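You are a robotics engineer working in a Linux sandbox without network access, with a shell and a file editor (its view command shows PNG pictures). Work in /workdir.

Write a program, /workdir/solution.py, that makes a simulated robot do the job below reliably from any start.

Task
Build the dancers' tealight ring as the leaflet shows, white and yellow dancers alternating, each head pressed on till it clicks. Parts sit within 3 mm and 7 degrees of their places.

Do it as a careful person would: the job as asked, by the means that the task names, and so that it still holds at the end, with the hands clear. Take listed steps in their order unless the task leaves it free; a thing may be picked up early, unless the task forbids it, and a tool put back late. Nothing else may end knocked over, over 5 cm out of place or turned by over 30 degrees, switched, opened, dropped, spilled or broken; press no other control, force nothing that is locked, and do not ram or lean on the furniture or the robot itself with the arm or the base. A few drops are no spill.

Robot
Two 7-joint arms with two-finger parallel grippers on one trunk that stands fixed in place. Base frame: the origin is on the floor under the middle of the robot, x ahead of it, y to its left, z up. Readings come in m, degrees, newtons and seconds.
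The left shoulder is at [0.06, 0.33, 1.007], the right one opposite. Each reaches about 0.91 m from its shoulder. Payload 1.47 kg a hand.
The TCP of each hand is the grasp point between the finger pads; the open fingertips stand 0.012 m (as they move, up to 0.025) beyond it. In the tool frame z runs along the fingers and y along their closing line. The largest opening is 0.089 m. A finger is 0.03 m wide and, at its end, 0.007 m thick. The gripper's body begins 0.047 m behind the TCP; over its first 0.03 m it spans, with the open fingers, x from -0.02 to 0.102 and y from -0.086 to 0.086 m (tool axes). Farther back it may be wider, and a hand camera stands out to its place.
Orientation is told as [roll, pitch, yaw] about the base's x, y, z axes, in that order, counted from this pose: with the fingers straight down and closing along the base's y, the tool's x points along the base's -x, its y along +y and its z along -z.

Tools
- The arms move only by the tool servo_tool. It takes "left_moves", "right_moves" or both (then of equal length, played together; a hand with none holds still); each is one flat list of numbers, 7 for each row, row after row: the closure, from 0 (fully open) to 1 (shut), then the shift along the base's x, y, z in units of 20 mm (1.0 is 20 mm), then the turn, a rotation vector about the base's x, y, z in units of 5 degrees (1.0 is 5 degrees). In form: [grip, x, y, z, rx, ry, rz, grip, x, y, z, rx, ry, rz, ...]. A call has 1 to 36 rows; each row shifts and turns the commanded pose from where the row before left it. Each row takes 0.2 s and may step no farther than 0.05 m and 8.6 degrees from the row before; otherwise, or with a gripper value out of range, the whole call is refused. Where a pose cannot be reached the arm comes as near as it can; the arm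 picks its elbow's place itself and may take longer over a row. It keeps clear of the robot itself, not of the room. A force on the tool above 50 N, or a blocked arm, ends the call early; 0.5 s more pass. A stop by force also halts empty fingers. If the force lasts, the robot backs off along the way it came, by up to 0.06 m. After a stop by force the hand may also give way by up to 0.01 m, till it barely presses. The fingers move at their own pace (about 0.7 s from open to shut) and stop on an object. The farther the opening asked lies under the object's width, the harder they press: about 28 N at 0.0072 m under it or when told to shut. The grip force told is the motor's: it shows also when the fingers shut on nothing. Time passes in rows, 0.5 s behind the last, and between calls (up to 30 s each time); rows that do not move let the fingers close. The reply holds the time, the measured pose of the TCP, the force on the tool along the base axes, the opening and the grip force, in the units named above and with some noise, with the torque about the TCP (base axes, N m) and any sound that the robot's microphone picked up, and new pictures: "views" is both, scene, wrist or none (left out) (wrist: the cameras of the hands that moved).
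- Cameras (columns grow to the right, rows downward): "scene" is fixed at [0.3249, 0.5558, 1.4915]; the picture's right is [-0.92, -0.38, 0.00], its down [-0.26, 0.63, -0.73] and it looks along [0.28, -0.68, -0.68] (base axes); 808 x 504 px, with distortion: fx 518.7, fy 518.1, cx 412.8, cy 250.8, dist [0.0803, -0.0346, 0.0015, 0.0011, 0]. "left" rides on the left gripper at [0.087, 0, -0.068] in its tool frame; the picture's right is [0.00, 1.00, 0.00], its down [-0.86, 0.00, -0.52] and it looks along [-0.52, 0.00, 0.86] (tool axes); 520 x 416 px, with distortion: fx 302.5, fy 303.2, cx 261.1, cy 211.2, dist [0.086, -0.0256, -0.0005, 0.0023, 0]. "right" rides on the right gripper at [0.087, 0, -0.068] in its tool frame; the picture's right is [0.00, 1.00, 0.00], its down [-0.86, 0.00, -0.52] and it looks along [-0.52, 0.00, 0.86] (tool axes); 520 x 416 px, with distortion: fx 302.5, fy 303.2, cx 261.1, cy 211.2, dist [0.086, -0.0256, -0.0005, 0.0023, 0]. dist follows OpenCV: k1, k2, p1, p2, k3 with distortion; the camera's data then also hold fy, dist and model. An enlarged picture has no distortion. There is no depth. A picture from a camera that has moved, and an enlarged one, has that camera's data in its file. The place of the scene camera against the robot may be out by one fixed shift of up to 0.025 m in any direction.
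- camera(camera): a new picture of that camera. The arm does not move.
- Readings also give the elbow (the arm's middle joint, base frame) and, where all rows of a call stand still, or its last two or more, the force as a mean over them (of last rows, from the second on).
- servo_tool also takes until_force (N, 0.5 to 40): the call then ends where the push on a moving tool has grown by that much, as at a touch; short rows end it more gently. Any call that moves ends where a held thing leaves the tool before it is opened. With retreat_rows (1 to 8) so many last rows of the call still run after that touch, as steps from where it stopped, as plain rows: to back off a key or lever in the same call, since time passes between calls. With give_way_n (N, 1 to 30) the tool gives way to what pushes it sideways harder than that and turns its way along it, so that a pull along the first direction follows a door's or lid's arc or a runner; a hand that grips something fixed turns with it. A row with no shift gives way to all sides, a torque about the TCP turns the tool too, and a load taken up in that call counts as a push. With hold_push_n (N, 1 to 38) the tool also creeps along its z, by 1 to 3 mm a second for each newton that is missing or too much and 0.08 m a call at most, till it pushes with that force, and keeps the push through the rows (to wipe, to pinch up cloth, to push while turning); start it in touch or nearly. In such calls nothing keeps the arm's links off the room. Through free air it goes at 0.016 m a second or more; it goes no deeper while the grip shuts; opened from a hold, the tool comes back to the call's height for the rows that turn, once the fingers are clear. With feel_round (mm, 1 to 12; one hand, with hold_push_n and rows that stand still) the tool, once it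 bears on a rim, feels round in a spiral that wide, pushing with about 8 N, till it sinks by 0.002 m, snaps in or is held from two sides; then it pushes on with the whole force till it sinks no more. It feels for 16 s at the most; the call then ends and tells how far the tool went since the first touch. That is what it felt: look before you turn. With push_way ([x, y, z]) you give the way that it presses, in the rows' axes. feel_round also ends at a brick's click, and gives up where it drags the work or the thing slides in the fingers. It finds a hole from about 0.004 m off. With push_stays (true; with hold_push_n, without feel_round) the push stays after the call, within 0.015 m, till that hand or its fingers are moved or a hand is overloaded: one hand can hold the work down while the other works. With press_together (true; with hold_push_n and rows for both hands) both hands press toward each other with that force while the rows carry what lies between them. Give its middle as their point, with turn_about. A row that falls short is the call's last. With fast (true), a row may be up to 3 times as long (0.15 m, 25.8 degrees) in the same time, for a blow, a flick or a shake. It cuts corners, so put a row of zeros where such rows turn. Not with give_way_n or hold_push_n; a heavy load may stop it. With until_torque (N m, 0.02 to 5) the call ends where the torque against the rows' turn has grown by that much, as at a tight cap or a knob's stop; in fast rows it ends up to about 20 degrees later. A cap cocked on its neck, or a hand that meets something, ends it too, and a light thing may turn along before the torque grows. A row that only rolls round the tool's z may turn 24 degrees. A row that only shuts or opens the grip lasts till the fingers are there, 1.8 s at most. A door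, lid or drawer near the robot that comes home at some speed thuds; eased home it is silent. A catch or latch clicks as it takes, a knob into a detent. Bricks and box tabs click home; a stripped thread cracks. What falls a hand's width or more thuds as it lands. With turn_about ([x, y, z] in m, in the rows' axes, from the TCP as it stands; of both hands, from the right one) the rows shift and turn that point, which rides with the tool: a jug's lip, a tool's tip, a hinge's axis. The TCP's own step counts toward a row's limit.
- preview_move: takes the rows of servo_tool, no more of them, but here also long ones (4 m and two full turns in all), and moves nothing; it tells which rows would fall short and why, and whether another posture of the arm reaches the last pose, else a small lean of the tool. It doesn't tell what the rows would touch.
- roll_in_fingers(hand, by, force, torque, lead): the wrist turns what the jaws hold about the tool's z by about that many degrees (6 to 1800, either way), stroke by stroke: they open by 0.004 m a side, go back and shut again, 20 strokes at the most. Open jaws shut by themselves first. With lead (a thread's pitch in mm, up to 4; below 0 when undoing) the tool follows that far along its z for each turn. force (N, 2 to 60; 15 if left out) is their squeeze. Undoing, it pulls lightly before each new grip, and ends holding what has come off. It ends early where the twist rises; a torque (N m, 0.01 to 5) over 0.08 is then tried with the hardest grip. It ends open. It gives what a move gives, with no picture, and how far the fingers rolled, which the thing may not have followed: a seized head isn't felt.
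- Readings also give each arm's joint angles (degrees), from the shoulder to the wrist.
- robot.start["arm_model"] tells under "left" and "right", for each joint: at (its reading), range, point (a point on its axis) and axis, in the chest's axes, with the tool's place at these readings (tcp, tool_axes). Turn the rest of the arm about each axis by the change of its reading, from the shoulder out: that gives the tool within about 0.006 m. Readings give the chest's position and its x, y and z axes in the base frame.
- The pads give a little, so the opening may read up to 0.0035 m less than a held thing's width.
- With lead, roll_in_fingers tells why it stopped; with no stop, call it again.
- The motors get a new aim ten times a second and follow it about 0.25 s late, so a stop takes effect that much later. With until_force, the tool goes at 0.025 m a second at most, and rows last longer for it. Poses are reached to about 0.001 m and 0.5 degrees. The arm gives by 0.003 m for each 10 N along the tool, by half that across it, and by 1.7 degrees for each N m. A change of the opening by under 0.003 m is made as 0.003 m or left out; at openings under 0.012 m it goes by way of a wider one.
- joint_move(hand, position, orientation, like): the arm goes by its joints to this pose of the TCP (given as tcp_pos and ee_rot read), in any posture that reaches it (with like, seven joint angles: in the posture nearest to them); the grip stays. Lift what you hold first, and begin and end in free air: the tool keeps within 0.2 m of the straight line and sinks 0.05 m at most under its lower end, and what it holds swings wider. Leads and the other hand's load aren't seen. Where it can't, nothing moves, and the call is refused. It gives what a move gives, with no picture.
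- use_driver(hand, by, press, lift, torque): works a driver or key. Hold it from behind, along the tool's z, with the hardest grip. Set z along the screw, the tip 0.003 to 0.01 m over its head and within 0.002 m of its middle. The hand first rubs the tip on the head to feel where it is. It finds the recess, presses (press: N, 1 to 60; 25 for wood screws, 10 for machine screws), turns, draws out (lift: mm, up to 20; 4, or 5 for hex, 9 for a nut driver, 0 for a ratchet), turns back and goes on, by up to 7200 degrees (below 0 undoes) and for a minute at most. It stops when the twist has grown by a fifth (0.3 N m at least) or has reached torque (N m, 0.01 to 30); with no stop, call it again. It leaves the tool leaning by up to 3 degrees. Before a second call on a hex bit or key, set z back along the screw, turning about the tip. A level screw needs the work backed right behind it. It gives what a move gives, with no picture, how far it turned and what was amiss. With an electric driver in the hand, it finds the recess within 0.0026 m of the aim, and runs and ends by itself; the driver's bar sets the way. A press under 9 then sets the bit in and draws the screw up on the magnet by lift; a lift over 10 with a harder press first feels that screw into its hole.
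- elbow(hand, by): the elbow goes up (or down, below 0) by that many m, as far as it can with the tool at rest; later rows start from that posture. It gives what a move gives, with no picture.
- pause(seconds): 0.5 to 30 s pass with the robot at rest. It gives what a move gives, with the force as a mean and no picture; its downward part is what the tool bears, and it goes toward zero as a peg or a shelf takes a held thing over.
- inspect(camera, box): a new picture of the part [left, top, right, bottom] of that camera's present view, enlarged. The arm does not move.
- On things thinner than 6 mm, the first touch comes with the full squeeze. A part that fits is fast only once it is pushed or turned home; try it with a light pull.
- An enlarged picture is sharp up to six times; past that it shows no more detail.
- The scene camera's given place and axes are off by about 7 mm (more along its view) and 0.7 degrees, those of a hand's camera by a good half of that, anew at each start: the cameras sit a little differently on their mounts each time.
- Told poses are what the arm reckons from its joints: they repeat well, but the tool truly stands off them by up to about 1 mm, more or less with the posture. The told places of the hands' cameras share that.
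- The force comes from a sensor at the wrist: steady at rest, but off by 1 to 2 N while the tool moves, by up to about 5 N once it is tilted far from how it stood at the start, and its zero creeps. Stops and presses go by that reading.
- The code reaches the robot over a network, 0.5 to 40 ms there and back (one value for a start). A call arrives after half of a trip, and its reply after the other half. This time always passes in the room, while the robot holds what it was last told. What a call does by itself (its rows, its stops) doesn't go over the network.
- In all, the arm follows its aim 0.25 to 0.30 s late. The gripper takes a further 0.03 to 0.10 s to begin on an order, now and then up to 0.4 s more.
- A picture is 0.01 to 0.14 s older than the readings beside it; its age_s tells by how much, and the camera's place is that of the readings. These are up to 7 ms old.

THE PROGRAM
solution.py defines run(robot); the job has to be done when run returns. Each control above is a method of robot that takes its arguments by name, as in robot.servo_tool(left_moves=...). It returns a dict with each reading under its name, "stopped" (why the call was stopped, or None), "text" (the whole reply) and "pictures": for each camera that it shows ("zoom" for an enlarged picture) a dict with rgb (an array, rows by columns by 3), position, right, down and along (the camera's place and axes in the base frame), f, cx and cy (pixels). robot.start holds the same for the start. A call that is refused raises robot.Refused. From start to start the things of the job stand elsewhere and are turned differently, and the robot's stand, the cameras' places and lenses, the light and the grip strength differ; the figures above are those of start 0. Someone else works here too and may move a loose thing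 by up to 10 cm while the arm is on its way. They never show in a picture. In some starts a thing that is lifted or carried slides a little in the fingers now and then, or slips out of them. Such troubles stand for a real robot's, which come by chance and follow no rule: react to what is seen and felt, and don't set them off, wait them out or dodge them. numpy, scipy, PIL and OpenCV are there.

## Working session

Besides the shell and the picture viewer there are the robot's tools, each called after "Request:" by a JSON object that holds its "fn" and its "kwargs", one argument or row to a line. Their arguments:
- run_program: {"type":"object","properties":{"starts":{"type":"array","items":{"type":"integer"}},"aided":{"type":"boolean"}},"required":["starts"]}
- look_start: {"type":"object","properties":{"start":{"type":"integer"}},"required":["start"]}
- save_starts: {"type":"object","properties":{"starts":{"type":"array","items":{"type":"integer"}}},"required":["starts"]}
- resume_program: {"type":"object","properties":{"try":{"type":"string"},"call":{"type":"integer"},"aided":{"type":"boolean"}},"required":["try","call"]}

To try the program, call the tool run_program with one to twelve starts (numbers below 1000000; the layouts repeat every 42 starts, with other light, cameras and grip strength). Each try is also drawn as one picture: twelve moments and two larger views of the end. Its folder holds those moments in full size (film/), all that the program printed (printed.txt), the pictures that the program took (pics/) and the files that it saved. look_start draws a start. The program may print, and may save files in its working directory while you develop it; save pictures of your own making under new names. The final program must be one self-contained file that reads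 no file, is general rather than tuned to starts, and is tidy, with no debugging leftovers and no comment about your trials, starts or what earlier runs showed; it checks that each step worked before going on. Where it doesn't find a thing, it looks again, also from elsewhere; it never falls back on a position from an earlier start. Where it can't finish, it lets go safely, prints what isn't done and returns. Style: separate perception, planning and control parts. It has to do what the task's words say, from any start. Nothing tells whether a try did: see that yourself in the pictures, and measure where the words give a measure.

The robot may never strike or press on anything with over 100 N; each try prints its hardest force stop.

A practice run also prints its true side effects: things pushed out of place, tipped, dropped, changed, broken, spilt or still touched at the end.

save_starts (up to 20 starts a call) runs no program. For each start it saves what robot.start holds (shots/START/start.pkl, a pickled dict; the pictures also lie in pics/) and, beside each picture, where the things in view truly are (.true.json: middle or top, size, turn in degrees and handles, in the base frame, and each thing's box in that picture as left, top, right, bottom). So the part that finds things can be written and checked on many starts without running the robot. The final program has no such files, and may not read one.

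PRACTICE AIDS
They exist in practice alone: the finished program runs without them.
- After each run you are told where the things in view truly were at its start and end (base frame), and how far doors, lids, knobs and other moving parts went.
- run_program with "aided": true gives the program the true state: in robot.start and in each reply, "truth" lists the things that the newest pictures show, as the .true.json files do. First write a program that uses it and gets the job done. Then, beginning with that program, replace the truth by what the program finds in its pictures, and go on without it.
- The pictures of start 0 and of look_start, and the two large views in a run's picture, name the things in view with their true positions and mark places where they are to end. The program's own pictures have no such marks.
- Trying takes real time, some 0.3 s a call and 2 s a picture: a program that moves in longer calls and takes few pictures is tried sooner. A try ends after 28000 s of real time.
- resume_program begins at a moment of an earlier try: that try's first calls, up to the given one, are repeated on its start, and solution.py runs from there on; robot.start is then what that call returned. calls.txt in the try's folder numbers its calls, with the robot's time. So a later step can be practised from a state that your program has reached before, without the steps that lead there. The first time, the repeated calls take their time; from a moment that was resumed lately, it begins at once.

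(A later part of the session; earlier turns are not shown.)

```bash
cd /workdir && cat src/a_base.py src/b_shapes.py
```

```text
"""Builds the dancers' tealight ring with two arms, guided by the cameras on the hands.

The file has five parts: shapes, perception, planning, control and the job itself.
Lengths are in metres and, unless a name says otherwise, angles in degrees.
"""
import collections
import copy
import functools
import itertools

import cv2
import numpy as np
from scipy.spatial.transform import Rotation

MM = 0.001
X_AXIS, Y_AXIS, UP = np.eye(3)
FINGERS_DOWN = np.diag([-1.0, 1.0, -1.0])


class Trouble(Exception):
    """A step did not work out. shape names the kind of part, if any, that may have fallen."""

    def __init__(self, message, shape=None):
        super().__init__(message)
        self.shape = shape


def unit(vector):
    vector = np.asarray(vector, float)
    return vector / np.maximum(np.linalg.norm(vector, axis=-1, keepdims=True), 1e-12)


def spin(vector):
    """The rotation matrix of a rotation vector given in radians."""
    return cv2.Rodrigues(np.asarray(vector, float))[0]


def turn(axis, degrees):
    return spin(unit(axis) * np.radians(degrees))


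def turn_between(start, end):
    """The rotation vector, in degrees, that takes one orientation to another."""
    return Rotation.from_matrix(end @ start.T).as_rotvec(degrees=True)


def swing_onto(start, end):
    """The shortest rotation that takes one direction to another."""
    axis = np.cross(start, end)
    if np.linalg.norm(axis) < 1e-9:
        return np.eye(3) if np.dot(start, end) > 0 else turn(square_to(start), 180)
    return spin(unit(axis) * np.arctan2(np.linalg.norm(axis), np.dot(start, end)))


def square_to(direction):
    return unit(np.cross(direction, X_AXIS if abs(direction[0]) < 0.7 else Y_AXIS))


def angle_between(a, b):
    return float(np.degrees(np.arccos(np.clip(unit(a) @ unit(b), -1, 1))))


def heading(degrees):
    radians = np.radians(degrees)
    return np.stack([np.cos(radians), np.sin(radians), np.zeros_like(radians)], axis=-1)


def bearing(vector):
    return float(np.degrees(np.arctan2(vector[1], vector[0])))


def wrap(degrees, period=360.0):
    return (degrees + period / 2) % period - period / 2


def at_height(point, z):
    return np.array([point[0], point[1], z], float)


def apart(a, b):
    """The distance of two points as seen from above."""
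    return float(np.hypot(a[0] - b[0], a[1] - b[1]))


class Pose:
    """A place and an orientation."""

    def __init__(self, pos=(0, 0, 0), rot=None):
        self.pos = np.array(pos, float)
        self.rot = np.eye(3) if rot is None else np.array(rot, float)

    def __matmul__(self, other):
        return Pose(self.pos + self.rot @ other.pos, self.rot @ other.rot)

    def inverse(self):
        return Pose(-self.rot.T @ self.pos, self.rot.T)

    def to_world(self, points):
        return np.asarray(points, float) @ self.rot.T + self.pos

    def to_local(self, points):
        return (np.asarray(points, float) - self.pos) @ self.rot

    def shifted(self, shift):
        return Pose(self.pos + shift, self.rot)

    def turned(self, rot, about):
        return Pose(about + rot @ (self.pos - about), rot @ self.rot)

    @property
    def axis(self):
        return self.rot[:, 2]


# ======================================================================================
# Shapes: the parts, the leaflet and the hand. A part's origin is the middle of its foot.
# ======================================================================================

TABLE = 0.740
MAT = TABLE + 8 * MM
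CLUTTER = TABLE + 107 * MM


def ring(radius, z, count):
    """Points on a level circle, with its directions there."""
    angles = np.arange(count) * 360 / count
    return heading(angles) * radius + UP * z, heading(angles + 90)


def dotted(starts, ends, step):
    """Points spread on straight pieces, with the pieces' directions."""
    starts, ways = np.asarray(starts, float), np.subtract(ends, starts)
    counts = np.maximum(1, np.linalg.norm(ways, axis=1) // step).astype(int)
    piece = np.repeat(np.arange(len(starts)), counts)
    share = np.concatenate([(np.arange(count) + 0.5) / count for count in counts])
    return starts[piece] + share[:, None] * ways[piece], unit(ways)[piece]


def dotted_loop(corners, step):
    return dotted(corners, np.roll(corners, -1, axis=0), step)


def joined(pieces):
    return tuple(np.concatenate(column) for column in zip(*pieces))


def silhouette(vertices, eye, count):
    """The outline of a convex body as seen from the eye."""
    rays = vertices - eye
    ahead = unit(rays.mean(axis=0))
    right = square_to(ahead)
    flat = rays @ np.array([right, np.cross(ahead, right)]).T / (rays @ ahead)[:, None]
    loop = cv2.convexHull(flat.astype(np.float32), returnPoints=False)[:, 0]
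    loop = np.append(loop, loop[0])
    run = np.append(0, np.cumsum(np.linalg.norm(np.diff(flat[loop], axis=0), axis=1)))

    def at(shares):
        return np.stack([np.interp(shares % 1 * run[-1], run, column)
                         for column in vertices[loop].T], axis=1)

    shares = np.arange(count) / count
    return at(shares), unit(at(shares + 0.2 / count) - at(shares - 0.2 / count))


def lathe(profile, count):
    return np.concatenate([ring(radius * MM, z * MM, count)[0] for radius, z in profile])


def box_skin(low, high, step):
    """Points on the faces of a box."""
    sides = [np.linspace(a, b, int(np.ceil((b - a) / step)) + 1) for a, b in zip(low, high)]
    grid = np.stack(np.meshgrid(*sides, indexing="ij"), axis=-1).reshape(-1, 3)
    return grid[(np.isclose(grid, low) | np.isclose(grid, high)).any(axis=1)]


class Shape:
    """What the cameras and the planner need to know of a thing.

    edges(eye) gives the points and directions of the lines seen from a place. spots(eye)
    gives points of the thing's main colour and, if it has one, of its second. tints bounds
    these colours: the logarithms of red and of blue over green, less the table top's.
    """

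    def __init__(self, name, width, height, cloud, tints):
        self.name, self.width, self.height = name, width * MM, height * MM
        self.cloud, self.tints = cloud, np.array(tints, float).reshape(-1, 2, 2)
        self.middle = UP * self.height / 2
        self.bounds = np.array([cloud.min(axis=0) - 1e-6, cloud.max(axis=0) + 1e-6])

    def has_colour(self, tints, rank):
        return ((tints >= self.tints[rank, :, 0]) & (tints <= self.tints[rank, :, 1])).all(axis=-1)

    def hides(self, points, eye):
        """Which of the points the thing covers from the eye; all is in its own frame."""
        ways = unit(eye - points) + 1e-9
        walls = (self.bounds[:, None] - points) / ways
        first, last = np.maximum(walls.min(axis=0).max(axis=1), MM), walls.max(axis=0).min(axis=1)
        met = last > first
        steps = first[met, None] + (last - first)[met, None] * np.linspace(0, 1, 20) ** 1.5
        met[met] = self.contains(points[met, None] + ways[met, None] * steps[..., None]).any(axis=1)
        return met

    def contains(self, points):
        return np.hypot(points[..., 0], points[..., 1]) < self.width / 2

    def leaning(self):
        return [turn(heading(way), 14) @ rot for way in range(0, 360, 45) for rot in self.standing()]

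    def resting(self, rot):
        """The pose, turned so, on a floor at height zero with the middle over the origin."""
        return Pose(at_height(-rot @ self.middle, -(self.cloud @ rot[2]).min()), rot)


class Round(Shape):
    """A turned part, given in mm by its outline, the circles on its top and a tip on it."""

    def __init__(self, name, outline, circles, tints, spot_radius, tip=()):
        corners = np.array([(0, 0, 0), *((r, 0, z) for r, z in (*outline, *tip)),
                            (0, 0, (tip or outline)[-1][1])], float)
        dense = np.vstack([corners, dotted(corners[:-1], corners[1:], 2.0)[0]])
        cloud = np.concatenate([ring(r * MM, z * MM, max(1, int(3.2 * r)))[0] for r, _, z in dense])
        super().__init__(name, 2 * corners[:, 0].max(), outline[-1][1], cloud, tints)
        self.body = lathe(outline, 60)
        self.tip = lathe(tip, 16) if tip else None
        self.circles, self.spot_radius = circles, spot_radius * MM

    def edges(self, eye):
        pieces = [silhouette(self.body, eye, 56)]
        if eye[2] > self.height:
            pieces += [ring(radius * MM, z * MM, 36) for radius, z in self.circles]
            if self.tip is not None:
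                pieces.append(silhouette(self.tip, eye, 10))
        return joined(pieces)

    def spots(self, eye):
        ahead = unit(eye - self.middle)
        body = self.middle + ring(self.spot_radius, 0, 8)[0] @ swing_onto(UP, ahead).T
        if self.tip is None or eye[2] < self.height:
            return [body]
        return [body, ring(MM, self.height + 7 * MM, 4)[0]]

    def standing(self):
        return [np.eye(3)]

    def toppled(self):
        return [turn(heading(yaw), 90) for yaw in range(0, 360, 15)] + [turn(X_AXIS, 180)]


class Disc(Shape):
    SLOT_RADIUS, SLOT_LENGTH, SLOT_WIDTH = 61.1 * MM, 24.6 * MM, 8.55 * MM
    RECESS_RADIUS, DEPTH = 23.35 * MM, 10 * MM

    def __init__(self):
        outline = [(80, 0), (80, 18), *((radius, 18) for radius in range(78, 23, -2))]
        super().__init__("disc", 160, 18, lathe(outline, 240), [(0.45, 1.2), (-0.3, 0.05)])
        half = np.array([(1, 1, 0), (-1, 1, 0), (-1, -1, 0), (1, -1, 0)]) / 2
        mouth = half * (self.SLOT_LENGTH, self.SLOT_WIDTH, 0) + UP * self.DEPTH
        self.lines = joined([ring(self.width / 2, self.height - MM, 72),
                             ring(self.RECESS_RADIUS, self.height, 30),
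                             *(dotted_loop(self.slot(k).to_world(mouth), 2.7 * MM)
                               for k in range(6))])

    def slot(self, index):
        """The pose of a dancer that stands in this slot."""
        foot = at_height(heading(60.0 * index) * self.SLOT_RADIUS, self.height - self.DEPTH)
        return Pose(foot, turn(UP, 60.0 * index + 90))

    def edges(self, eye):
        return self.lines

    def spots(self, eye):
        return [ring(42 * MM, self.height, 12)[0]]

    def standing(self):
        return [turn(UP, yaw) for yaw in range(0, 60, 5)]


class Dancer(Shape):
    """A flat figure: x runs along its width, y through its thickness."""

    THICKNESS, SHOULDERS, ELBOWS = 8 * MM, 76 * MM, (25.9 * MM, 58.6 * MM)
    HALF_OUTLINE = [(12, 0), (12, 10), (16, 10), (16, 14), (8.1, 14), (8.9, 30), (15.8, 30),
                    (11, 39), (25.9, 58.6), (15.8, 76)]
    ARM_WINDOW = [(9.1, 41.8), (21.4, 58.8), (13.6, 72), (2.5, 53)]
    LEG_WINDOW = [(4.1, 14), (4.9, 30), (-4.9, 30), (-4.1, 14)]
    INLAYS = [[(9.6, 33.4), (0, 49), (-9.6, 33.4)], [(9.6, 72.6), (-9.6, 72.6), (0, 57)]]

    def __init__(self, name, tints):
        def mirrored(corners):
            return [(-x, z) for x, z in reversed(corners)]

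        def in_space(corners):
            return np.array([(x, 0, z) for x, z in corners]) * MM

        outline = self.HALF_OUTLINE + mirrored(self.HALF_OUTLINE)
        cuts = [outline, self.ARM_WINDOW, mirrored(self.ARM_WINDOW), self.LEG_WINDOW]
        self.solid = np.zeros((400, 320), np.uint8)
        cv2.fillPoly(self.solid, [np.rint(np.array(cut) * 4 + (160, 40)).astype(np.int32)
                                  for cut in cuts], 1)
        self.solid = cv2.erode(self.solid, np.ones((3, 3), np.uint8))
        self.cut = joined([dotted_loop(in_space(cut), 4 * MM) for cut in cuts])
        self.inlay = joined([dotted_loop(in_space(inlay), 3 * MM) for inlay in self.INLAYS])
        self.side = Y_AXIS * self.THICKNESS / 2
        corners = in_space(outline)
        self.across = dotted(corners - self.side, corners + self.side, 2.6 * MM)
        self.peg = lathe([(2.5, 76), (2.5, 84.5), (1.8, 86.3), (0.5, 87)], 16)
        rim = np.vstack([corners, dotted_loop(corners, 1.5 * MM)[0]])
        cloud = np.vstack([rim + share * self.side for share in (-1, -0.5, 0, 0.5, 1)] + [self.peg])
        super().__init__(name, 52, 87, cloud, tints)

    def edges(self, eye):
        near = self.side * np.sign(eye[1])
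        pieces = [(self.cut[0] + near, self.cut[1]), (self.cut[0] - near, self.cut[1]), self.across]
        if abs(eye[1]) > 0.15 * np.linalg.norm(eye - self.middle):
            pieces.append((self.inlay[0] + near, self.inlay[1]))
        peg = silhouette(self.peg, eye, 14)
        points, ways = joined(pieces + [tuple(column[peg[0][:, 2] > 78 * MM] for column in peg)])
        seen = ~self.hides(points, eye)
        return points[seen], ways[seen]

    def contains(self, points):
        return self.solid[(points[..., 2] / MM * 4 + 40.5).astype(int),
                          (points[..., 0] / MM * 4 + 160.5).astype(int)] > 0

    def spots(self, eye):
        upper = np.array([(6, 0, 75), (12, 0, 75), (17.5, 0, 69), (21, 0, 63)]) * MM
        near = self.side * np.sign(eye[1])
        body = np.vstack([upper, upper * (-1, 1, 1)]) + near / 2
        if abs(eye[1]) < 0.3 * np.linalg.norm(eye - self.middle):
            return [body]
        return [body, np.array([(0, 0, 68), (0, 0, 66), (0, 0, 40), (0, 0, 38)]) * MM + near]

    def standing(self):
        return [turn(UP, yaw) for yaw in range(0, 180, 10)]

    def toppled(self):
        return [turn(UP, yaw) @ turn(X_AXIS, lean) for yaw in range(0, 360, 10) for lean in (90, 72, 50)]


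class Leaflet(Shape):
    """The stand's sloping sheet: y runs along its lower edge and x points behind it."""

    SHEET, LEAN = (0.42, 0.30), 30

    def __init__(self):
        width, length = self.SHEET
        rise = turn(Y_AXIS, self.LEAN) @ UP * length
        self.corners = np.array([Y_AXIS * width / 2 * side + rise * top
                                 for side, top in ((1, 0), (-1, 0), (-1, 1), (1, 1))])
        across, up = np.meshgrid(np.arange(-width / 2, width / 2, 1.4 * MM), np.linspace(0, 1, 200))
        sheet = across.reshape(-1, 1) * Y_AXIS + up.reshape(-1, 1) * rise
        prop = sheet * (-1, 1, 1) + X_AXIS * 2 * rise[0]
        super().__init__("leaflet", width / MM, rise[2] / MM, np.vstack([sheet, prop]),
                         [(0.04, 0.2), (-0.1, 0.06)])
        self.lines = dotted_loop(self.corners, 12 * MM)

    def edges(self, eye):
        return self.lines

    def contains(self, points):
        return points[..., 2] < self.height * (1 - np.abs(points[..., 0] / self.corners[2, 0] - 1))

    def spots(self, eye):
        centre = self.corners.mean(axis=0)
        return [centre + 0.93 * (dotted_loop(self.corners, 50 * MM)[0] - centre)]

    def standing(self):
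        return [turn(UP, yaw) for yaw in range(-45, 46, 3)]


DISC, LEAFLET = Disc(), Leaflet()
HOLDER = Round("holder", [(21.9, 0), (22.9, 1), (22.9, 23), (21.9, 24)], [(22.9, 23), (19.8, 22.8)],
               [(0.05, 0.8), (-2.5, -0.35)], 16)
TEALIGHT = Round("tealight", [(18.4, 0), (19, 0.7), (19, 27), (18.3, 27.6)], [(18.8, 27.3)],
                 [(0.035, 0.2), (-0.16, 0.04), (0.15, 0.8), (-2.0, -0.2)], 12,
                 tip=[(2.5, 27.6), (4.35, 33.5), (0.4, 45)])
TUBE = Round("tube", [(26.5, 0), (26.5, 75)], [(26.5, 75), (24.3, 75)],
             [(0.04, 0.5), (-0.55, -0.07)], 21)
HEAD = Round("head", [(5.2, 0), (8, 2.2), (9.5, 5.4), (9.5, 13.6), (8, 16.8), (5.2, 19)], [],
             [(0.13, 0.34), (-0.42, -0.12)], 4)
WHITE = Dancer("white dancer", [(0.025, 0.19), (-0.15, 0.07), (0.2, 1.5), (-0.4, 0.1)])
YELLOW = Dancer("yellow dancer", [(0.05, 0.5), (-2.5, -0.45), (-1.5, 0.03), (-1.0, 0.1)])

# A seat: the part, its pose on the disc, how deep it goes in and the seat that guides it.
Seat = collections.namedtuple("Seat", "shape pose depth base")
RECESS = Seat(HOLDER, Pose(UP * 8 * MM), 10 * MM, None)
SLOTS = [Seat((WHITE, YELLOW)[k % 2], DISC.slot(k), 10 * MM, None) for k in (0, 2, 4, 1, 3, 5)]
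PEGS = [Seat(HEAD, slot.pose.shifted(UP * Dancer.SHOULDERS), 11 * MM, slot) for slot in SLOTS]
SEATS = [RECESS, Seat(TEALIGHT, Pose(UP * 13 * MM), 19 * MM, RECESS),
         Seat(TUBE, Pose(UP * 18 * MM), 14 * MM, RECESS), *SLOTS, *PEGS]


class Assembly(Disc):
    """The disc together with the parts at these seats."""

    def __init__(self, seats):
        super().__init__()
        self.parts = [Thing(seat.shape, seat.pose) for seat in seats]

    def in_sight(self, points, eye, but=None):
        others = [part for part in self.parts if part is not but and part.shape is not TUBE]
        return (points[:, 2] > self.height - 2 * MM) & ~hidden(points, eye, others)

    def edges(self, eye):
        pieces = [tuple(column[self.in_sight(self.lines[0], eye)] for column in self.lines)]
        for part in self.parts:
            points, ways = part.shape.edges(part.pose.to_local(eye))
            points, ways = part.pose.to_world(points[::2]), ways[::2] @ part.pose.rot.T
            seen = self.in_sight(points, eye, but=part)
            pieces.append((points[seen], ways[seen]))
        return joined(pieces)

    def spots(self, eye):
        points = np.vstack([ring(radius * MM, self.height, 18)[0] for radius in (42, 73)])
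        return [points[self.in_sight(points, eye)]]


def hidden(points, eye, things):
    """Which of the points any of the things covers from the eye."""
    covered = np.zeros(len(points), bool)
    for thing in things:
        covered |= thing.shape.hides(thing.pose.to_local(points), thing.pose.to_local(eye))
    return covered


class Thing:
    """A shape at a pose; score tells how well the pictures bore it out."""

    def __init__(self, shape, pose, score=0.0):
        self.shape, self.pose, self.score = shape, pose, score

    @property
    def middle(self):
        return self.pose.to_world(self.shape.middle)

    @property
    def cloud(self):
        return self.pose.to_world(self.shape.cloud)

    @property
    def lean(self):
        return angle_between(self.pose.axis, UP)


WIDEST = 0.0888
CAMERA = Pose((0.087, 0, -0.068), np.array([(0, 1, 0), (-0.857, 0, -0.515), (-0.515, 0, 0.857)]).T)


def fingertips(opening):
    """How far the fingertips stand beyond the tool's point; they swing on 55 mm links."""
    return float(np.sqrt(0.055 ** 2 - (opening / 2 - 0.009) ** 2) - 0.030)


def finger_boxes(opening):
    """Boxes round both fingers and their links, in the tool's frame, each as two corners."""
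    pad, tip = opening / 2 / MM, fingertips(opening) / MM
    boxes = [((-12, pad, tip - 3), (12, pad + 7, tip)),
             ((-16, pad, tip - 45), (16, pad + 7, tip - 3)),
             ((-9, pad + 7, tip - 45), (9, pad + 14, tip - 8)),
             ((-16, pad, tip - 70), (16, pad + 23, tip - 40)),
             ((-12, 10, -75), (12, pad + 36, tip - 54)),
             ((-12, 10, -80), (12, 62 + 0.56 * pad, -38))]
    boxes = np.array(boxes) * MM
    return np.concatenate([boxes, np.sort(boxes * (1, -1, 1), axis=1)])


BODY_BOXES = np.array([((-31, -55, -150), (41, 55, -44)), ((-60, -24, -120), (-27, 24, -76)),
                       ((66, -28, -105), (106, 28, -58)), ((30, -12, -150), (90, 12, -90))]) * MM


@functools.lru_cache(maxsize=None)
def hand_points(opening):
    """Points on the hand's skin, in the tool's frame, and which of them are off the fingers."""
    boxes = finger_boxes(opening)
    slim = boxes[:, 1, 2] > 0
    fingers = np.vstack([box_skin(*box, 6 * MM) for box in boxes[slim]])
    body = np.vstack([box_skin(*box, 15 * MM) for box in (*boxes[~slim], *BODY_BOXES)])
    return np.vstack([fingers, body]), np.arange(len(fingers) + len(body)) >= len(fingers)
```

```bash
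cd /workdir && cat src/c_view.py src/d_survey.py
```

```text
# ======================================================================================
# Perception: shapes are laid over the hands' pictures and moved till their edges agree.
# ======================================================================================

class Eye:
    """What is learnt of a hand's camera: how it sits and how it shows the table's colour.

    bias is how far the hand truly stands off its told place.
    """

    def __init__(self):
        self.mount = Pose()
        self.bias = np.zeros(3)
        self.table_tint = np.zeros(2)


class View:
    """One picture with its lens, and the hand that took it."""

    def __init__(self, picture, eye, tool, opening):
        axes = np.array([picture[name] for name in ("right", "down", "along")], float).T
        told = Pose(picture["position"], Rotation.from_matrix(axes).as_matrix())
        self.eye, self.told_tool, self.on_tool = eye, tool, tool.inverse() @ told
        self.rgb = np.asarray(picture["rgb"], np.float32)
        self.focal = np.array([picture["f"], picture.get("fy", picture["f"])])
        self.centre = np.array([picture["cx"], picture["cy"]])
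        self.bend = np.array(picture.get("dist", np.zeros(5)), float)
        self.fields, self.others = {}, []
        self.free = np.ones(self.rgb.shape[:2], np.uint8)
        for low, high in finger_boxes(opening):
            self.cover(self.tool.to_world(box_skin(low - MM, high + MM, 0.02)))

    @property
    def tool(self):
        return self.told_tool.shifted(self.eye.bias)

    @property
    def pose(self):
        return self.tool @ self.on_tool @ self.eye.mount

    def cover(self, points):
        """Rules out the part of the picture that a convex body hides."""
        local = self.pose.to_local(points)
        local = local[local[:, 2] > 15 * MM]
        if len(local) > 2:
            hull = cv2.convexHull(np.rint(self.pixels(local)).astype(np.int32))
            cv2.fillConvexPoly(self.free, hull, 0)
            cv2.polylines(self.free, [hull], True, 0, 2 + int(2 * MM * self.scale(points.mean(axis=0))))

    def behind(self, clouds):
        view = copy.copy(self)
        view.free = self.free.copy()
        for cloud in clouds:
            view.cover(cloud)
        return view

    def among(self, things):
        """The view for fitting something that these things may partly hide."""
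        view = copy.copy(self)
        view.others = things
        return view

    def unhidden(self, local):
        return ~hidden(self.pose.to_world(local), self.pose.pos, self.others)

    def from_hand(self, tool):
        """The same lens on the hand in another pose, for working out where things will show."""
        view = copy.copy(self)
        view.told_tool = tool
        return view

    def between_fingers(self):
        """The view for what its own hand holds, which the fingers do not hide."""
        view = copy.copy(self)
        view.free = np.ones_like(self.free)
        return view

    def pixels(self, local):
        depth = np.maximum(local[..., 2], 1e-3)
        x, y = local[..., 0] / depth, local[..., 1] / depth
        if self.bend.any():
            k1, k2, p1, p2 = self.bend[:4]
            square = np.minimum(x * x + y * y, 2.0)
            gain = 1 + square * (k1 + k2 * square)
            x, y = (x * gain + 2 * p1 * x * y + p2 * (square + 2 * x * x),
                    y * gain + 2 * p2 * x * y + p1 * (square + 2 * y * y))
        return np.stack([x, y], axis=-1) * self.focal + self.centre

    def project(self, points):
        return self.pixels(self.pose.to_local(points))

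    def cells(self, pixels):
        """The nearest rows and columns, and which of the pixels are in plain sight."""
        height, width = self.free.shape
        columns = np.clip(pixels[..., 0] + 0.5, 0, width - 1).astype(np.intp)
        rows = np.clip(pixels[..., 1] + 0.5, 0, height - 1).astype(np.intp)
        inside = (columns > 1) & (columns < width - 2) & (rows > 1) & (rows < height - 2)
        return rows, columns, inside & (self.free[rows, columns] > 0)

    def scale(self, point):
        """Pixels to the metre at a point."""
        return self.focal[0] / max(self.pose.to_local(point)[2], 0.05)

    def sample(self, pixels):
        pixels = pixels.astype(np.float32)
        return cv2.remap(self.rgb, pixels[..., 0], pixels[..., 1], cv2.INTER_CUBIC,
                         borderMode=cv2.BORDER_REPLICATE)

    def tints(self, points):
        """The colour at the points, measured against the table's, and which are in sight."""
        if "tint" not in self.fields:
            light = np.log(cv2.GaussianBlur(self.rgb, (0, 0), 1.0) + 4)
            self.fields["tint"] = light[..., ::2] - light[..., 1:2]
        rows, columns, seen = self.cells(self.project(points))
        return self.fields["tint"][rows, columns] - self.eye.table_tint, seen

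    def grain(self, blur):
        """How the lines run near each pixel: their normal's doubled angle as a complex number."""
        blur = max(0.7, round(blur * 2) / 2)
        if blur not in self.fields:
            light = cv2.GaussianBlur(np.log(self.rgb + 25), (0, 0), 0.4 + 0.25 * blur)
            dx, dy = (cv2.Scharr(light, cv2.CV_32F, *order) / 32 for order in ((1, 0), (0, 1)))
            xx, yy, xy = (cv2.GaussianBlur((a * b).sum(axis=2), (0, 0), blur)
                          for a, b in ((dx, dx), (dy, dy), (dx, dy)))
            self.fields[blur] = (xx - yy + 2j * xy) / (xx + yy + 4e-4 / (1 + blur))
        return self.fields[blur]

    def lines_at(self, local, ways):
        """The pixels of points on lines, in the camera's frame, and the lines' normals there."""
        pixels = self.pixels(local)
        along = unit(self.pixels(local + 1e-4 * ways) - pixels)
        return pixels, along[:, ::-1] * (-1, 1)

    def edge_offsets(self, pixels, normals, reach):
        """How far along each normal the likeliest edge lies, and where there is one."""
        steps = np.arange(-np.ceil(reach) - 1.5, np.ceil(reach) + 1.6, 0.5)
        track = pixels[:, None] + steps[:, None] * normals[:, None]
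        sideways = normals[:, None, ::-1] * (-1, 1)
        colours = sum(self.sample(track + k * sideways) for k in (-1.2, 0, 1.2)) / 3
        slope = np.linalg.norm(colours[:, 2:] - colours[:, :-2], axis=2)
        before, here, after = slope[:, :-2], slope[:, 1:-1], slope[:, 2:]
        steps = steps[2:-2]
        worth = np.sqrt(here) * np.exp(-(steps / reach) ** 2 / 2)
        worth[(here <= before) | (here < after) | (here < 3)] = 0
        best = np.arange(len(pixels)), worth.argmax(axis=1)
        curve = np.minimum(before[best] - 2 * here[best] + after[best], -1e-6)
        offsets = steps[best[1]] + np.clip((before[best] - after[best]) / curve, -1, 1) / 4
        return offsets, (worth[best] > 0) & self.cells(pixels)[2]


def agreement(shape, views, pose, shifts, slack, most=400):
    """For each shift of a pose, how well the shape's edges run along lines in the pictures.

    1 is a perfect match and 0 is chance; slack is how far off an edge may lie.
    """
    total, weight = np.zeros(len(shifts)), np.zeros(len(shifts))
    central = pose.shifted(shifts.mean(axis=0))
    for view in views:
        camera = view.pose
        on_camera = camera.inverse() @ central
        points, ways = shape.edges(central.to_local(camera.pos))
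        keep = np.linspace(0, len(points) - 1, min(most, len(points))).astype(int)
        local = on_camera.to_world(points[keep])
        _, normals = view.lines_at(local, ways[keep] @ on_camera.rot.T)
        moves = (shifts - shifts.mean(axis=0)) @ camera.rot
        rows, columns, seen = view.cells(view.pixels(local + moves[:, None]))
        seen &= view.unhidden(local)
        field = view.grain(slack * view.scale(central.to_world(shape.middle)))
        match = (field[rows, columns] * (normals[:, 0] - 1j * normals[:, 1]) ** 2).real
        total += (match * seen).mean(axis=1)
        weight += seen.mean(axis=1)
    return total / np.maximum(weight + 0.05, 0.5)


def coloured(shape, views, pose, shifts):
    """For each shift of a pose, the share of the shape's spots that have the right colour."""
    right, count = np.zeros((2, len(shape.tints), len(shifts)))
    central = pose.shifted(shifts.mean(axis=0))
    for view in views:
        for k, spots in enumerate(shape.spots(central.to_local(view.pose.pos))):
            tints, seen = view.tints(pose.to_world(spots) + shifts[:, None])
            seen &= ~hidden(central.to_world(spots), view.pose.pos, view.others)
            right[k] += (shape.has_colour(tints, k) & seen).sum(axis=1)
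            count[k] += seen.sum(axis=1)
    shares = right / np.maximum(count, 4)
    shares[1:][count[1:] < 4] = 1
    return shares.min(axis=0)


NO_SHIFT = np.zeros((1, 3))


def judged(shape, views, pose, slack=0.5 * MM):
    """The thing at a pose, scored by its edges; the wrong colour lowers the score."""
    edges = agreement(shape, views, pose, NO_SHIFT, slack)[0]
    colour = coloured(shape, views, pose, NO_SHIFT)[0]
    return Thing(shape, pose, float(edges * min(1.0, colour / 0.5)))


def align(shape, views, cameras, spreads, reaches):
    """Finds the numbers that lay a shape's edges best on the pictures' edges.

    cameras(numbers) gives each view's camera in the shape's frame. spreads tells how far
    each number may stray from zero, and reaches how far edges are sought in each round.
    """
    spreads = np.asarray(spreads, float)
    loose = np.diag(spreads)[spreads > 0]
    state = np.zeros(len(loose))
    for reach in reaches:
        now = cameras(state @ loose)
        nudged = [cameras((state + 1e-3 * step) @ loose) for step in np.eye(len(loose))]
        slopes, gaps, bounds = [], [], []
        for k, view in enumerate(views):
            points, ways = shape.edges(now[k].pos)
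            pixels, normals = view.lines_at(now[k].to_local(points), ways @ now[k].rot)
            span = np.clip(reach * view.focal[0] / np.linalg.norm(now[k].pos - shape.middle), 1.5, 25)
            offsets, found = view.edge_offsets(pixels, normals, span)
            found &= view.unhidden(now[k].to_local(points))
            moved = np.array([view.pixels(other[k].to_local(points)) for other in nudged])
            slopes.append(((moved - pixels) * normals).sum(axis=2).T[found] / 1e-3)
            gaps.append(offsets[found])
            bounds.append(np.full(found.sum(), span / 4))
        slopes, gaps, bounds = map(np.concatenate, (slopes, gaps, bounds))
        step = np.zeros(len(state))
        for widen in (4, 2, 1, 1, 1):
            weights = 0.25 / ((widen * bounds) ** 2 + (gaps - slopes @ step) ** 2)
            step = np.linalg.solve(slopes.T * weights @ slopes + np.eye(len(state)),
                                   slopes.T @ (weights * gaps) - state)
        state += step
    return state @ loose


def refined(shape, views, pose, shift, twist, reach=3 * MM, axes=np.eye(3)):
    """Fits a thing's pose; shift and twist bound the change along and about the axes.

    Its size is left a little loose, so that blurred edges are not taken for nearness.
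    """
    middle = pose.to_world(shape.middle)

    def changed(numbers):
        return pose.turned(spin(axes @ numbers[3:6]), middle).shifted(axes @ numbers[:3])

    def cameras(numbers):
        back = changed(numbers).inverse()
        return [back @ place.shifted((place.pos - middle) * numbers[6]) for place in places]

    places = [view.pose for view in views]
    spreads = [*(np.ones(3) * shift), *np.radians(np.ones(3) * twist), 0.3 * MM / shape.width]
    reaches = np.geomspace(reach, 0.5 * MM, 6).tolist() + [0.5 * MM]
    return judged(shape, views, changed(align(shape, views, cameras, spreads, reaches)))


def level_grid(low, high, step):
    xs, ys = np.meshgrid(np.arange(low[0], high[0], step), np.arange(low[1], high[1], step),
                         indexing="ij")
    return np.stack([xs, ys, np.zeros_like(xs)], axis=-1)


def searched(shape, views, trials, step, count):
    """The best places, well apart, for a shape; each trial is a pose with shifts to try."""
    found = []
    for pose, shifts in trials:
        tiles = (shifts - shifts.min(axis=0, initial=np.inf)) // (30 * step) @ (1, 1000, 0)
        for tile in (shifts[tiles == number] for number in np.unique(tiles)):
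            centre = pose.to_world(shape.middle) + tile.mean(axis=0)
            near = [view for view in views if angle_between(view.pose.axis, centre - view.pose.pos) < 55]
            tile = tile[coloured(shape, near, pose, tile) > 0.35]
            if len(tile):
                scores = agreement(shape, near, pose, tile, 0.5 * step, most=70)
                found += [Thing(shape, pose.shifted(tile[k]), scores[k]) for k in np.argsort(-scores)[:12]]
    return distinct(found, count, 4 * step)


def likely_trials(shape, views, poses, grid, step):
    """Each pose with those shifts of a level grid where the pictures show the shape's colour."""
    @functools.lru_cache(maxsize=None)
    def layer(level):
        right, count = np.zeros((2, *grid.shape[:2]))
        for view in views:
            tints, seen = view.tints(grid + UP * level * step)
            right += seen & shape.has_colour(tints, 0)
            count += seen
        return right / np.maximum(count, 1)

    for pose in poses:
        cells = np.rint(pose.to_world(shape.spots(pose.to_local(UP * 10))[0]) / step).astype(int)
        share = np.mean([np.roll(layer(z), (-x, -y), axis=(0, 1)) for x, y, z in cells], axis=0)
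        yield pose, grid[share > 0.3]


def distinct(things, count, gap):
    """The best few things that lie at least a gap apart."""
    kept, middles = [], np.empty((0, 3))
    for thing in sorted(things, key=lambda thing: -thing.score):
        if len(kept) == count:
            break
        if not (np.linalg.norm((middles - thing.middle)[:, :2], axis=1) < gap).any():
            kept.append(thing)
            middles = np.vstack([middles, thing.middle])
    return kept


CELL = 2 * MM
MAP_LOW, MAP_HIGH = np.array([0.0, -0.9]), np.array([1.3, 0.9])
MAP = level_grid(MAP_LOW, MAP_HIGH, CELL)
FOUND, SURE = 0.35, 0.5
HOLE_DARKNESS = 0.2


def map_cells(points):
    cells = np.clip((points[..., :2] - MAP_LOW) / CELL + 0.5, 0, np.subtract(MAP.shape[:2], 1))
    return cells[..., 0].astype(np.intp), cells[..., 1].astype(np.intp)


def learn_table_tint(views):
    """The table is the greenest large area in a camera's pictures."""
    eye = views[0].eye
    points = level_grid((0.5, -0.45), (0.9, 0.6), 5 * MM).reshape(-1, 3) + UP * TABLE
    tints = np.vstack([tint[seen] for tint, seen in (view.tints(points) for view in views)])
    usual = np.median(tints[tints[:, 0] < np.percentile(tints[:, 0], 30)], axis=0)
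    for _ in range(4):
        usual = np.median(tints[np.linalg.norm(tints - usual, axis=1) < 0.03], axis=0)
    eye.table_tint = eye.table_tint + usual


def tidied(mask, operation, size):
    kernel = cv2.getStructuringElement(cv2.MORPH_ELLIPSE, (int(size / CELL) | 1,) * 2)
    return cv2.morphologyEx(mask.astype(np.uint8), operation, kernel)


def hulls(mask, least_area, merged=False):
    """Fills the convex outline of each large patch of a mask, or of all of them together."""
    patches = [patch for patch in cv2.findContours(mask, cv2.RETR_EXTERNAL, cv2.CHAIN_APPROX_SIMPLE)[0]
               if cv2.contourArea(patch) * CELL ** 2 > least_area]
    filled = np.zeros_like(mask)
    for patch in [np.vstack(patches)] if merged and patches else patches:
        cv2.fillConvexPoly(filled, cv2.convexHull(patch), 1)
    return filled > 0


class Table:
    """The table top, its mats, the rack's rails and the wall, mapped by their colours."""

    def __init__(self, views):
        votes = np.zeros((4, *MAP.shape[:2]))
        for view in views:
            tints, seen = view.tints(MAP + UP * (TABLE + MAT) / 2)
            red, blue = tints[..., 0], tints[..., 1]
            wooden = (red > 0.18) & (red < 0.48) & (blue < -0.17)
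            votes += seen & np.array([seen, (abs(red) < 0.03) & (abs(blue) < 0.03), wooden,
                                      wooden & (red < 0.3) & (blue > -0.32)])
        bare, wooden, pale = votes[1:] > 0.45 * votes[0]
        self.top = hulls(tidied(bare, cv2.MORPH_OPEN, 10 * MM), 0.003, merged=True)
        if not self.top.any():
            raise Trouble("the table is not in sight")
        self.low, self.high = MAP[self.top].min(axis=0), MAP[self.top].max(axis=0)
        wooden = tidied(wooden & self.top, cv2.MORPH_CLOSE, 6 * MM)
        mats = tidied(tidied(wooden, cv2.MORPH_OPEN, 60 * MM), cv2.MORPH_DILATE, 24 * MM) & wooden
        mats = tidied(tidied(mats, cv2.MORPH_CLOSE, 40 * MM), cv2.MORPH_OPEN, 26 * MM) > 0
        rails = tidied(tidied(pale & mats, cv2.MORPH_OPEN, 22 * MM), cv2.MORPH_CLOSE, 36 * MM) > 0
        labels = cv2.connectedComponents(mats.astype(np.uint8))[1]
        rack = MAP[(labels == np.bincount(labels[rails & mats], minlength=1).argmax()) & self.top]
        self.rack = at_height((rack.min(axis=0) + rack.max(axis=0)) / 2, MAT)
        self.ground = np.select([MAP[..., 1] < self.low[1] + 4 * MM, rails, mats, self.top],
                                [3.0, MAT + 10 * MM, MAT, TABLE], TABLE - 0.02).astype(np.float32)

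    def floors(self, point, radius):
        """The heights on which a thing near this point may rest."""
        around = point + np.vstack([ring(radius, 0, 12)[0], np.zeros(3)])
        heights = np.unique(self.ground[map_cells(around)])
        return [TABLE, MAT] + [float(z) for z in heights if MAT + MM < z < CLUTTER]


def placed(shape, rots, floors):
    return [shape.resting(rot).shifted(UP * floor) for rot in rots for floor in floors]


def levelled(pose):
    return Pose(at_height(pose.pos, TABLE), turn(UP, bearing(pose.rot[:, 0])))


def large_candidates(shape, views, table, step):
    """Rough places for the disc or the leaflet, which stand level on the table."""
    shifts = level_grid(table.low, table.high + (0.1, 0, 0), step).reshape(-1, 3)
    trials = [(pose, shifts) for pose in placed(shape, shape.standing(), [TABLE])]
    return [thing.pose for thing in searched(shape, views, trials, step, 3)]


def fitted_level(shape, views, pose, reach):
    """Fits a large thing that stands level on the table."""
    fit = refined(shape, views, pose, (reach, reach, reach / 6), (0.1, 0.1, 4), reach)
    return judged(shape, views, levelled(fit.pose), slack=reach / 6)


def best_of(things, least):
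    return max((thing for thing in things if thing.score > least), key=lambda thing: thing.score,
               default=None)


def find_parts(shape, views, low, high, poses, count):
    """Candidates for a loose part in a rectangle of the table, the likeliest first."""
    step = 2.5 * MM if shape is HEAD else 4 * MM
    trials = likely_trials(shape, views, poses, level_grid(low, high, step), step)
    fits = [refined(shape, views, thing.pose, 4 * MM, 1 if shape is HEAD else 5, reach=step)
            for thing in searched(shape, views, trials, step, 3 * count + 9) if thing.score > 0.4 * FOUND]
    return distinct([fit for fit in fits if fit.score > FOUND], count + 3, 0.7 * shape.width)


def find_again(thing, views, floors, rots, radius):
    """The best fit near where a thing was thought to be, in any of the given attitudes."""
    shape, step = thing.shape, max(1.5 * MM, radius / 15)
    shifts = level_grid(thing.middle - radius, thing.middle + radius, step).reshape(-1, 3)
    rough = [hit for pose in placed(shape, rots, floors)
             for hit in searched(shape, views, [(pose, shifts)], step, 1)]
    rough = sorted(rough, key=lambda hit: -hit.score)[:6] + [thing]
    return best_of([refined(shape, views, hit.pose, 3 * MM, 8, reach=1.2 * step) for hit in rough], -1)


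def calibrate(views, disc):
    """Fits a camera's seat on its hand to views of the disc from all round; gives the disc."""
    eye = views[0].eye

    def disc_pose(numbers):
        return Pose(disc.pose.pos + numbers[6:9], spin(UP * numbers[9]) @ disc.pose.rot)

    def mount(numbers):
        return Pose(numbers[:3], spin(numbers[3:6]))

    def cameras(numbers):
        back = disc_pose(numbers).inverse()
        return [back @ view.told_tool @ view.on_tool @ mount(numbers) for view in views]

    spreads = [4 * MM, 4 * MM, 7 * MM, 0.01, 0.01, 0.01, 0.01, 0.01, 1.5 * MM, 0.05]
    numbers = align(DISC, views, cameras, spreads, np.geomspace(9 * MM, 0.4 * MM, 12))
    eye.mount, eye.bias = mount(numbers), -UP * numbers[8]
    fits = [judged(DISC, [view], levelled(disc_pose(numbers))) for view in views]
    if len(fits) < 3 or min(fit.score for fit in fits) < FOUND:
        eye.mount, eye.bias = Pose(), np.zeros(3)
        raise Trouble("the pictures of the disc do not agree")
    return fits[-1]


def hole_darkness(view, head, end):
    """How much darker than its rim the middle of one end of a head looks, or None if averted."""
    centre = head.pose.to_world(UP * HEAD.height * end)
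    outward = head.pose.axis * (2 * end - 1)
    if angle_between(outward, view.pose.pos - centre) > 68:
        return None
    inner, outer = (np.vstack([ring(radius * MM, HEAD.height * end, 24)[0] for radius in radii])
                    for radii in ((0.7, 1.4, 2.1), (4.4, 5.0)))
    pixels = [view.project(head.pose.to_world(points)) for points in (inner, outer)]
    if not view.cells(pixels[1])[2].all():
        return None
    middle, rim = (np.percentile(view.sample(spot[None]).sum(axis=2), 25) for spot in pixels)
    return 1 - middle / max(rim, 1)


def with_hole_known(head, views):
    """The head with its foot at the hole's end, or None if the views show neither end."""
    darkness = [[dark for dark in (hole_darkness(view, head, end) for view in views)
                 if dark is not None] for end in (0, 1)]
    if not any(darkness):
        return None
    foot, top = (np.mean(values) - HOLE_DARKNESS if values else 0.0 for values in darkness)
    if foot >= top:
        return head
    return Thing(HEAD, head.pose.turned(turn(head.pose.rot[:, 0], 180), head.middle), head.score)
```

```bash
cd /workdir && cat src/e_scene.py src/g_control.py
```

```text
class Scene:
    """All that is known of the table, of the ring so far and of the loose parts."""

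    def __init__(self, views):
        self.table = Table(views)
        self.leaflet = best_of([fitted_level(LEAFLET, views, pose, 18 * MM) for pose
                                in large_candidates(LEAFLET, views, self.table, 12 * MM)], FOUND)
        self.disc = None
        self.filled, self.loose = [], []

    def at_seat(self, seat):
        return Thing(seat.shape, self.disc.pose @ seat.pose)

    def seated(self):
        return [self.at_seat(seat) for seat in self.filled]

    def things(self, but=None):
        things = [self.leaflet, self.disc, *self.seated(), *self.loose]
        return [thing for thing in things if thing is not None and thing is not but]

    def empty_seats(self):
        return [seat for seat in SEATS if seat not in self.filled]

    def needed(self, shape):
        return sum(seat.shape is shape for seat in self.empty_seats())

    def find_disc(self, views):
        """Looks for the disc with all that is on it: first where it was, then all over the table."""
        whole = Assembly(self.filled)
        found = self.disc and best_of([fitted_level(whole, views, self.disc.pose, 6 * MM)], SURE)
        if not found:
            poses = large_candidates(DISC, views, self.table, 6 * MM)
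            if any(seat in SLOTS for seat in self.filled):
                turned = [pose @ Pose(rot=turn(UP, yaw)) for pose in poses[:1] for yaw in range(0, 360, 5)]
                poses = sorted(turned, key=lambda pose: -judged(whole, views, pose, 3 * MM).score)[:4]
            poses += [self.disc.pose] if self.disc else []
            found = best_of([fitted_level(whole, views, pose, 9 * MM) for pose in poses], FOUND)
        if not found:
            raise Trouble("the disc is not in sight")
        self.disc = Thing(DISC, found.pose, found.score)

    def follow_disc(self, views):
        """Fits the disc anew where it was last seen."""
        found = fitted_level(Assembly(self.filled), views, self.disc.pose, 4 * MM)
        if found.score < FOUND:
            raise Trouble("the disc is not where it was")
        self.disc = Thing(DISC, found.pose, found.score)

    def seen_at_seat(self, seat, views, firm=False):
        """Fits the part at a seat; if firm, it is known to stand upright and fully home."""
        part = self.at_seat(seat)
        others = [self.disc] + [self.at_seat(other) for other in self.filled
                                if other not in (seat, seat.base) or seat.shape is TEALIGHT and other is RECESS]
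        views = [view.among(others) for view in views]
        shift, twist = ((1.5 * MM, 1.5 * MM, 0.2 * MM), (0.3, 0.3, 3)) if firm else (2 * MM, 3)
        return refined(seat.shape, views, part.pose, shift, twist)

    def sought(self, shape, views, low, high, toppled):
        """Candidates for the loose parts of one kind."""
        count = self.needed(shape)
        poses = placed(shape, shape.standing(), (TABLE, MAT))
        if toppled:
            rots = shape.standing() if shape is HEAD else shape.toppled()
            poses = placed(shape, rots, (TABLE, MAT, TABLE + DISC.height))
        hiding = [thing.cloud[::11] for thing in (self.leaflet, *self.seated()) if thing]
        views = [view.behind(hiding) for view in views]
        found = find_parts(shape, views, low, high, poses, count) if count else []
        return [part for part in found if self.table.top[map_cells(part.middle)]]

    def list_loose(self, parts):
        """Keeps the best of the candidates that claim the same room."""
        self.loose = []
        for part in sorted(parts, key=lambda part: -part.score - 0.15 * (part.lean < 20)):
            if all(apart(part.middle, other.middle) > 0.35 * (part.shape.width + other.shape.width)
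                   for other in (*self.loose, *self.seated())):
                self.loose.append(part)

    def studied(self, part, views):
        """A loose part as close pictures show it, standing, leaning or toppled."""
        shape = part.shape
        views = [view.among(self.things(but=part)) for view in views]
        floors = self.table.floors(part.middle, shape.width / 2)
        if apart(part.middle, self.disc.middle) < DISC.width / 2 + shape.height / 2:
            floors.append(TABLE + DISC.height)
        upright = shape.standing() if shape is not HEAD else shape.standing() + shape.toppled()[:12]
        fit = find_again(part, views, floors, upright, 7 * MM)
        if fit.score < SURE:
            rots = shape.leaning() + shape.toppled()
            fit = find_again(fit, views, floors, rots, 10 * MM)
        return fit

    def confirmed(self, part, pose, view):
        """The pose of a part that is about to be taken, from one more picture."""
        views = [view.among(self.things(but=part))]
        twist = 0.05 if isinstance(part.shape, Round) else (0.2, 0.2, 0.7)
        seen = refined(part.shape, views, pose, (2 * MM, 2 * MM, 0.2 * MM), twist)
        if seen.score < FOUND:
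            raise Trouble(f"the {part.shape.name} is not where it was")
        return seen.pose

    def aim(self, seat, view, held):
        """Where a seat is now, going by the disc or by the part that guides into the seat."""
        views = [view.behind([held.cloud[::5]])]
        self.follow_disc(views)
        if seat.base is None:
            views = [views[0].among([part for part in self.seated() if part.shape is not TUBE])]
            return fitted_level(DISC, views, self.disc.pose, 1.5 * MM).pose @ seat.pose
        pose, base = self.at_seat(seat).pose, self.seen_at_seat(seat.base, views, firm=True)
        shift = base.pose.to_world(seat.base.pose.to_local(seat.pose.pos)) - pose.pos
        return pose.shifted(at_height(shift, 0)) if base.score > FOUND else pose

    def holds(self, seat, views):
        """Whether the pictures show a seat's part in its place, and in no other pose much better."""
        firm, free = (self.seen_at_seat(seat, views, firm) for firm in (True, False))
        return (firm.score > max(0.8 * FOUND, free.score - 0.2)
                and apart(firm.middle, self.at_seat(seat).middle) < 2.5 * MM)

    def stands_proud(self, seat, views):
        """Whether two views show a head higher on its dancer than it is once it has clicked."""
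        head, dancer = (self.seen_at_seat(one, views) for one in (seat, seat.base))
        return head.pose.pos[2] - dancer.pose.pos[2] > Dancer.SHOULDERS + 0.4 * MM

    def replace(self, part, by=None):
        self.loose = [other for other in self.loose if other is not part] + ([by] if by else [])


def squared(pose, shape):
    """A part's pose in the tool's frame once the pads have centred it between them."""
    if shape is DISC:
        return pose
    middle = pose.to_world(shape.middle)
    if isinstance(shape, Dancer) and abs(pose.rot[1, 1]) > 0.7:
        rot = swing_onto(pose.rot[:, 1], Y_AXIS * np.sign(pose.rot[1, 1]))
    elif isinstance(shape, Dancer):
        rot = swing_onto(pose.rot[:, 1], unit(pose.rot[:, 1] * (1, 0, 1)))
    else:
        rot = swing_onto(pose.axis, unit(pose.axis * (1, 0, 1)))
    return pose.turned(rot, middle).shifted(-Y_AXIS * middle[1])


def in_hand(part, view):
    """Fits a held part in the picture of the hand that holds it; it may have slid down."""
    views, axes = [view.between_fingers()], view.tool.rot
    slides = np.arange(2, 20, 0.7)[:, None] * MM * unit(axes[:, 1] * axes[2, 1] - UP)
    slide = slides[agreement(part.shape, views, part.pose, slides, 0.6 * MM).argmax()]
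    kept, slid = (refined(part.shape, views, pose, (0.7 * MM, 0.3 * MM, 0.5 * MM), (0.1, 0.7, 0.1),
                          reach=2 * MM, axes=axes) for pose in (part.pose, part.pose.shifted(slide)))
    return slid if slid.score > kept.score + 0.06 else kept


# ======================================================================================
# Control: one arm's moves, its grip and its camera.
# ======================================================================================

class Arm:
    ROW_SHIFT, ROW_TURN = 0.02, 5.0
    HOMES = {"left": (0.27, 0.50, 1.13), "right": (0.48, -0.325, 1.13)}

    def __init__(self, robot, hand):
        self.robot, self.hand = robot, hand
        self.kinematics = Kinematics(robot.start, hand)
        home = Pose(self.HOMES[hand], level_tool(0, 0))
        self.home = Stand(home, self.kinematics.solve(home))
        self.eye = Eye()
        self.closure = 0.0
        self.held = None
        self.note(robot.start)
        self.lens = self.view(robot.start["pictures"][hand])

    def note(self, reply):
        rot = Rotation.from_euler("xyz", reply[f"{self.hand}_ee_rot"], degrees=True).as_matrix()
        self.told = Pose(reply[f"{self.hand}_tcp_pos"], rot @ FINGERS_DOWN)
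        self.angles = np.array(reply[f"{self.hand}_joint angles"], float)
        self.opening = float(np.clip(reply[f"{self.hand}_gripper_width"], 0, WIDEST))
        self.force = np.array(reply[f"{self.hand}_wrist_force"], float)
        self.heard = str(reply.get("heard") or "")
        self.stop = reply.get("stopped") or ""

    @property
    def pose(self):
        return self.told.shifted(self.eye.bias)

    def call(self, control, **arguments):
        try:
            reply = getattr(self.robot, control)(**arguments)
        except self.robot.Refused as refusal:
            raise Trouble(f"the robot refused a move: {refusal}") from refusal
        self.note(reply)
        if self.held and ("left the tool" in self.stop or self.opening < self.held.width - 5 * MM):
            shape, self.held = self.held.part.shape, None
            raise Trouble(f"the {shape.name} slipped out of the fingers", shape)
        if "its limit" in self.stop or "blocked" in self.stop:
            raise Trouble(f"the {self.hand} hand met something")
        return reply

    def rows(self, count, shift=np.zeros(3), twist=np.zeros(3), rest=0, **options):
        row = [self.closure, *(shift / count / self.ROW_SHIFT), *(twist / count / self.ROW_TURN)]
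        moves = [float(number) for number in row] * count + [self.closure, 0, 0, 0, 0, 0, 0] * rest
        self.call("servo_tool", views="none", **{f"{self.hand}_moves": moves}, **options)

    def line(self, goal, touch=None, pace=0.025):
        """Moves straight to a pose; tells whether a touch of that many newtons came first."""
        shift, twist = goal.pos - self.pose.pos, turn_between(self.pose.rot, goal.rot)
        count = int(min(35, max(np.linalg.norm(shift) / pace, np.linalg.norm(twist) / 6) + 1))
        self.rows(count, shift, twist, rest=1, **({"until_force": touch} if touch else {}))
        return bool(self.stop)

    def misses(self, goal):
        return (float(np.linalg.norm(goal.pos - self.pose.pos)),
                float(np.linalg.norm(turn_between(self.pose.rot, goal.rot))))

    def move(self, goal, guarded=False, within=2.5 * MM):
        """Moves straight to a pose through what should be free air."""
        for _ in range(3):
            touched = self.line(goal, touch=8 if guarded else None)
            shift, twist = self.misses(goal)
            if shift < (3 * MM if touched else within) and twist < 1:
                return
            if touched:
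                raise Trouble(f"the {self.hand} hand met something")
        if shift > 4 * MM or twist > 2:
            raise Trouble(f"the {self.hand} arm fell short")

    def swing(self, stand):
        """Goes to a stand by the joints."""
        angles = Rotation.from_matrix(stand.pose.rot @ FINGERS_DOWN).as_euler("xyz", degrees=True)
        self.call("joint_move", hand=self.hand, position=(stand.pose.pos - self.eye.bias).tolist(),
                  orientation=angles.tolist(), like=stand.angles.tolist())
        if self.misses(stand.pose)[0] > 0.01:
            raise Trouble(f"the {self.hand} arm fell short")

    def press(self, force, seconds, **options):
        """Bears down with a force, following whatever gives way."""
        self.rows(int(round(seconds / 0.2)), hold_push_n=force, push_way=[0, 0, -1], **options)

    def press_till_click(self):
        """Bears down ever harder and then eases off; tells whether a click was heard.

        The arm gives sideways under the push, which is made up for on the way.
        """
        spot, offset, clicked = self.pose.pos, np.zeros(3), False
        for force in (4, 10, 15, 19, 23, 27):
            drift = at_height(spot - self.pose.pos, 0)
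            self.press(force, 1.0, shift=drift)
            offset, clicked = offset + drift, "snap" in self.heard
            if clicked:
                break
        self.press(1, 1.2, shift=-offset)
        self.line(self.pose.shifted(UP * 0.015), pace=5 * MM)
        return clicked

    def open_to(self, opening):
        self.held = None
        closure = float(np.clip(1 - opening / WIDEST, 0, 1))
        if abs(closure - self.closure) > 0.01:
            self.closure = closure
            self.rows(2)

    def shut(self):
        self.closure = 1.0
        self.rows(2)

    def view(self, picture):
        return View(picture, self.eye, self.told, self.opening)

    def look(self, point=None, size=None):
        """A picture; given a point and a size, one enlarged to show about that much round it."""
        if point is not None:
            lens = self.lens.from_hand(self.told)
            whole = np.array(lens.free.shape[::-1])
            half = whole / 2 * max(size * lens.scale(point) / whole[1], 1 / 5)
            if half[0] < 0.4 * whole[0]:
                centre = np.clip(lens.project(point), half, whole - half)
                box = np.rint([centre - half, centre + half]).astype(int).ravel().tolist()
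                return self.view(self.robot.inspect(camera=self.hand, box=box)["pictures"]["zoom"])
        return self.view(self.robot.camera(camera=self.hand)["pictures"][self.hand])

    def load(self):
        """The held part in the base frame."""
        return Thing(self.held.part.shape, self.pose @ self.held.part.pose)


Held = collections.namedtuple("Held", "part width")
```

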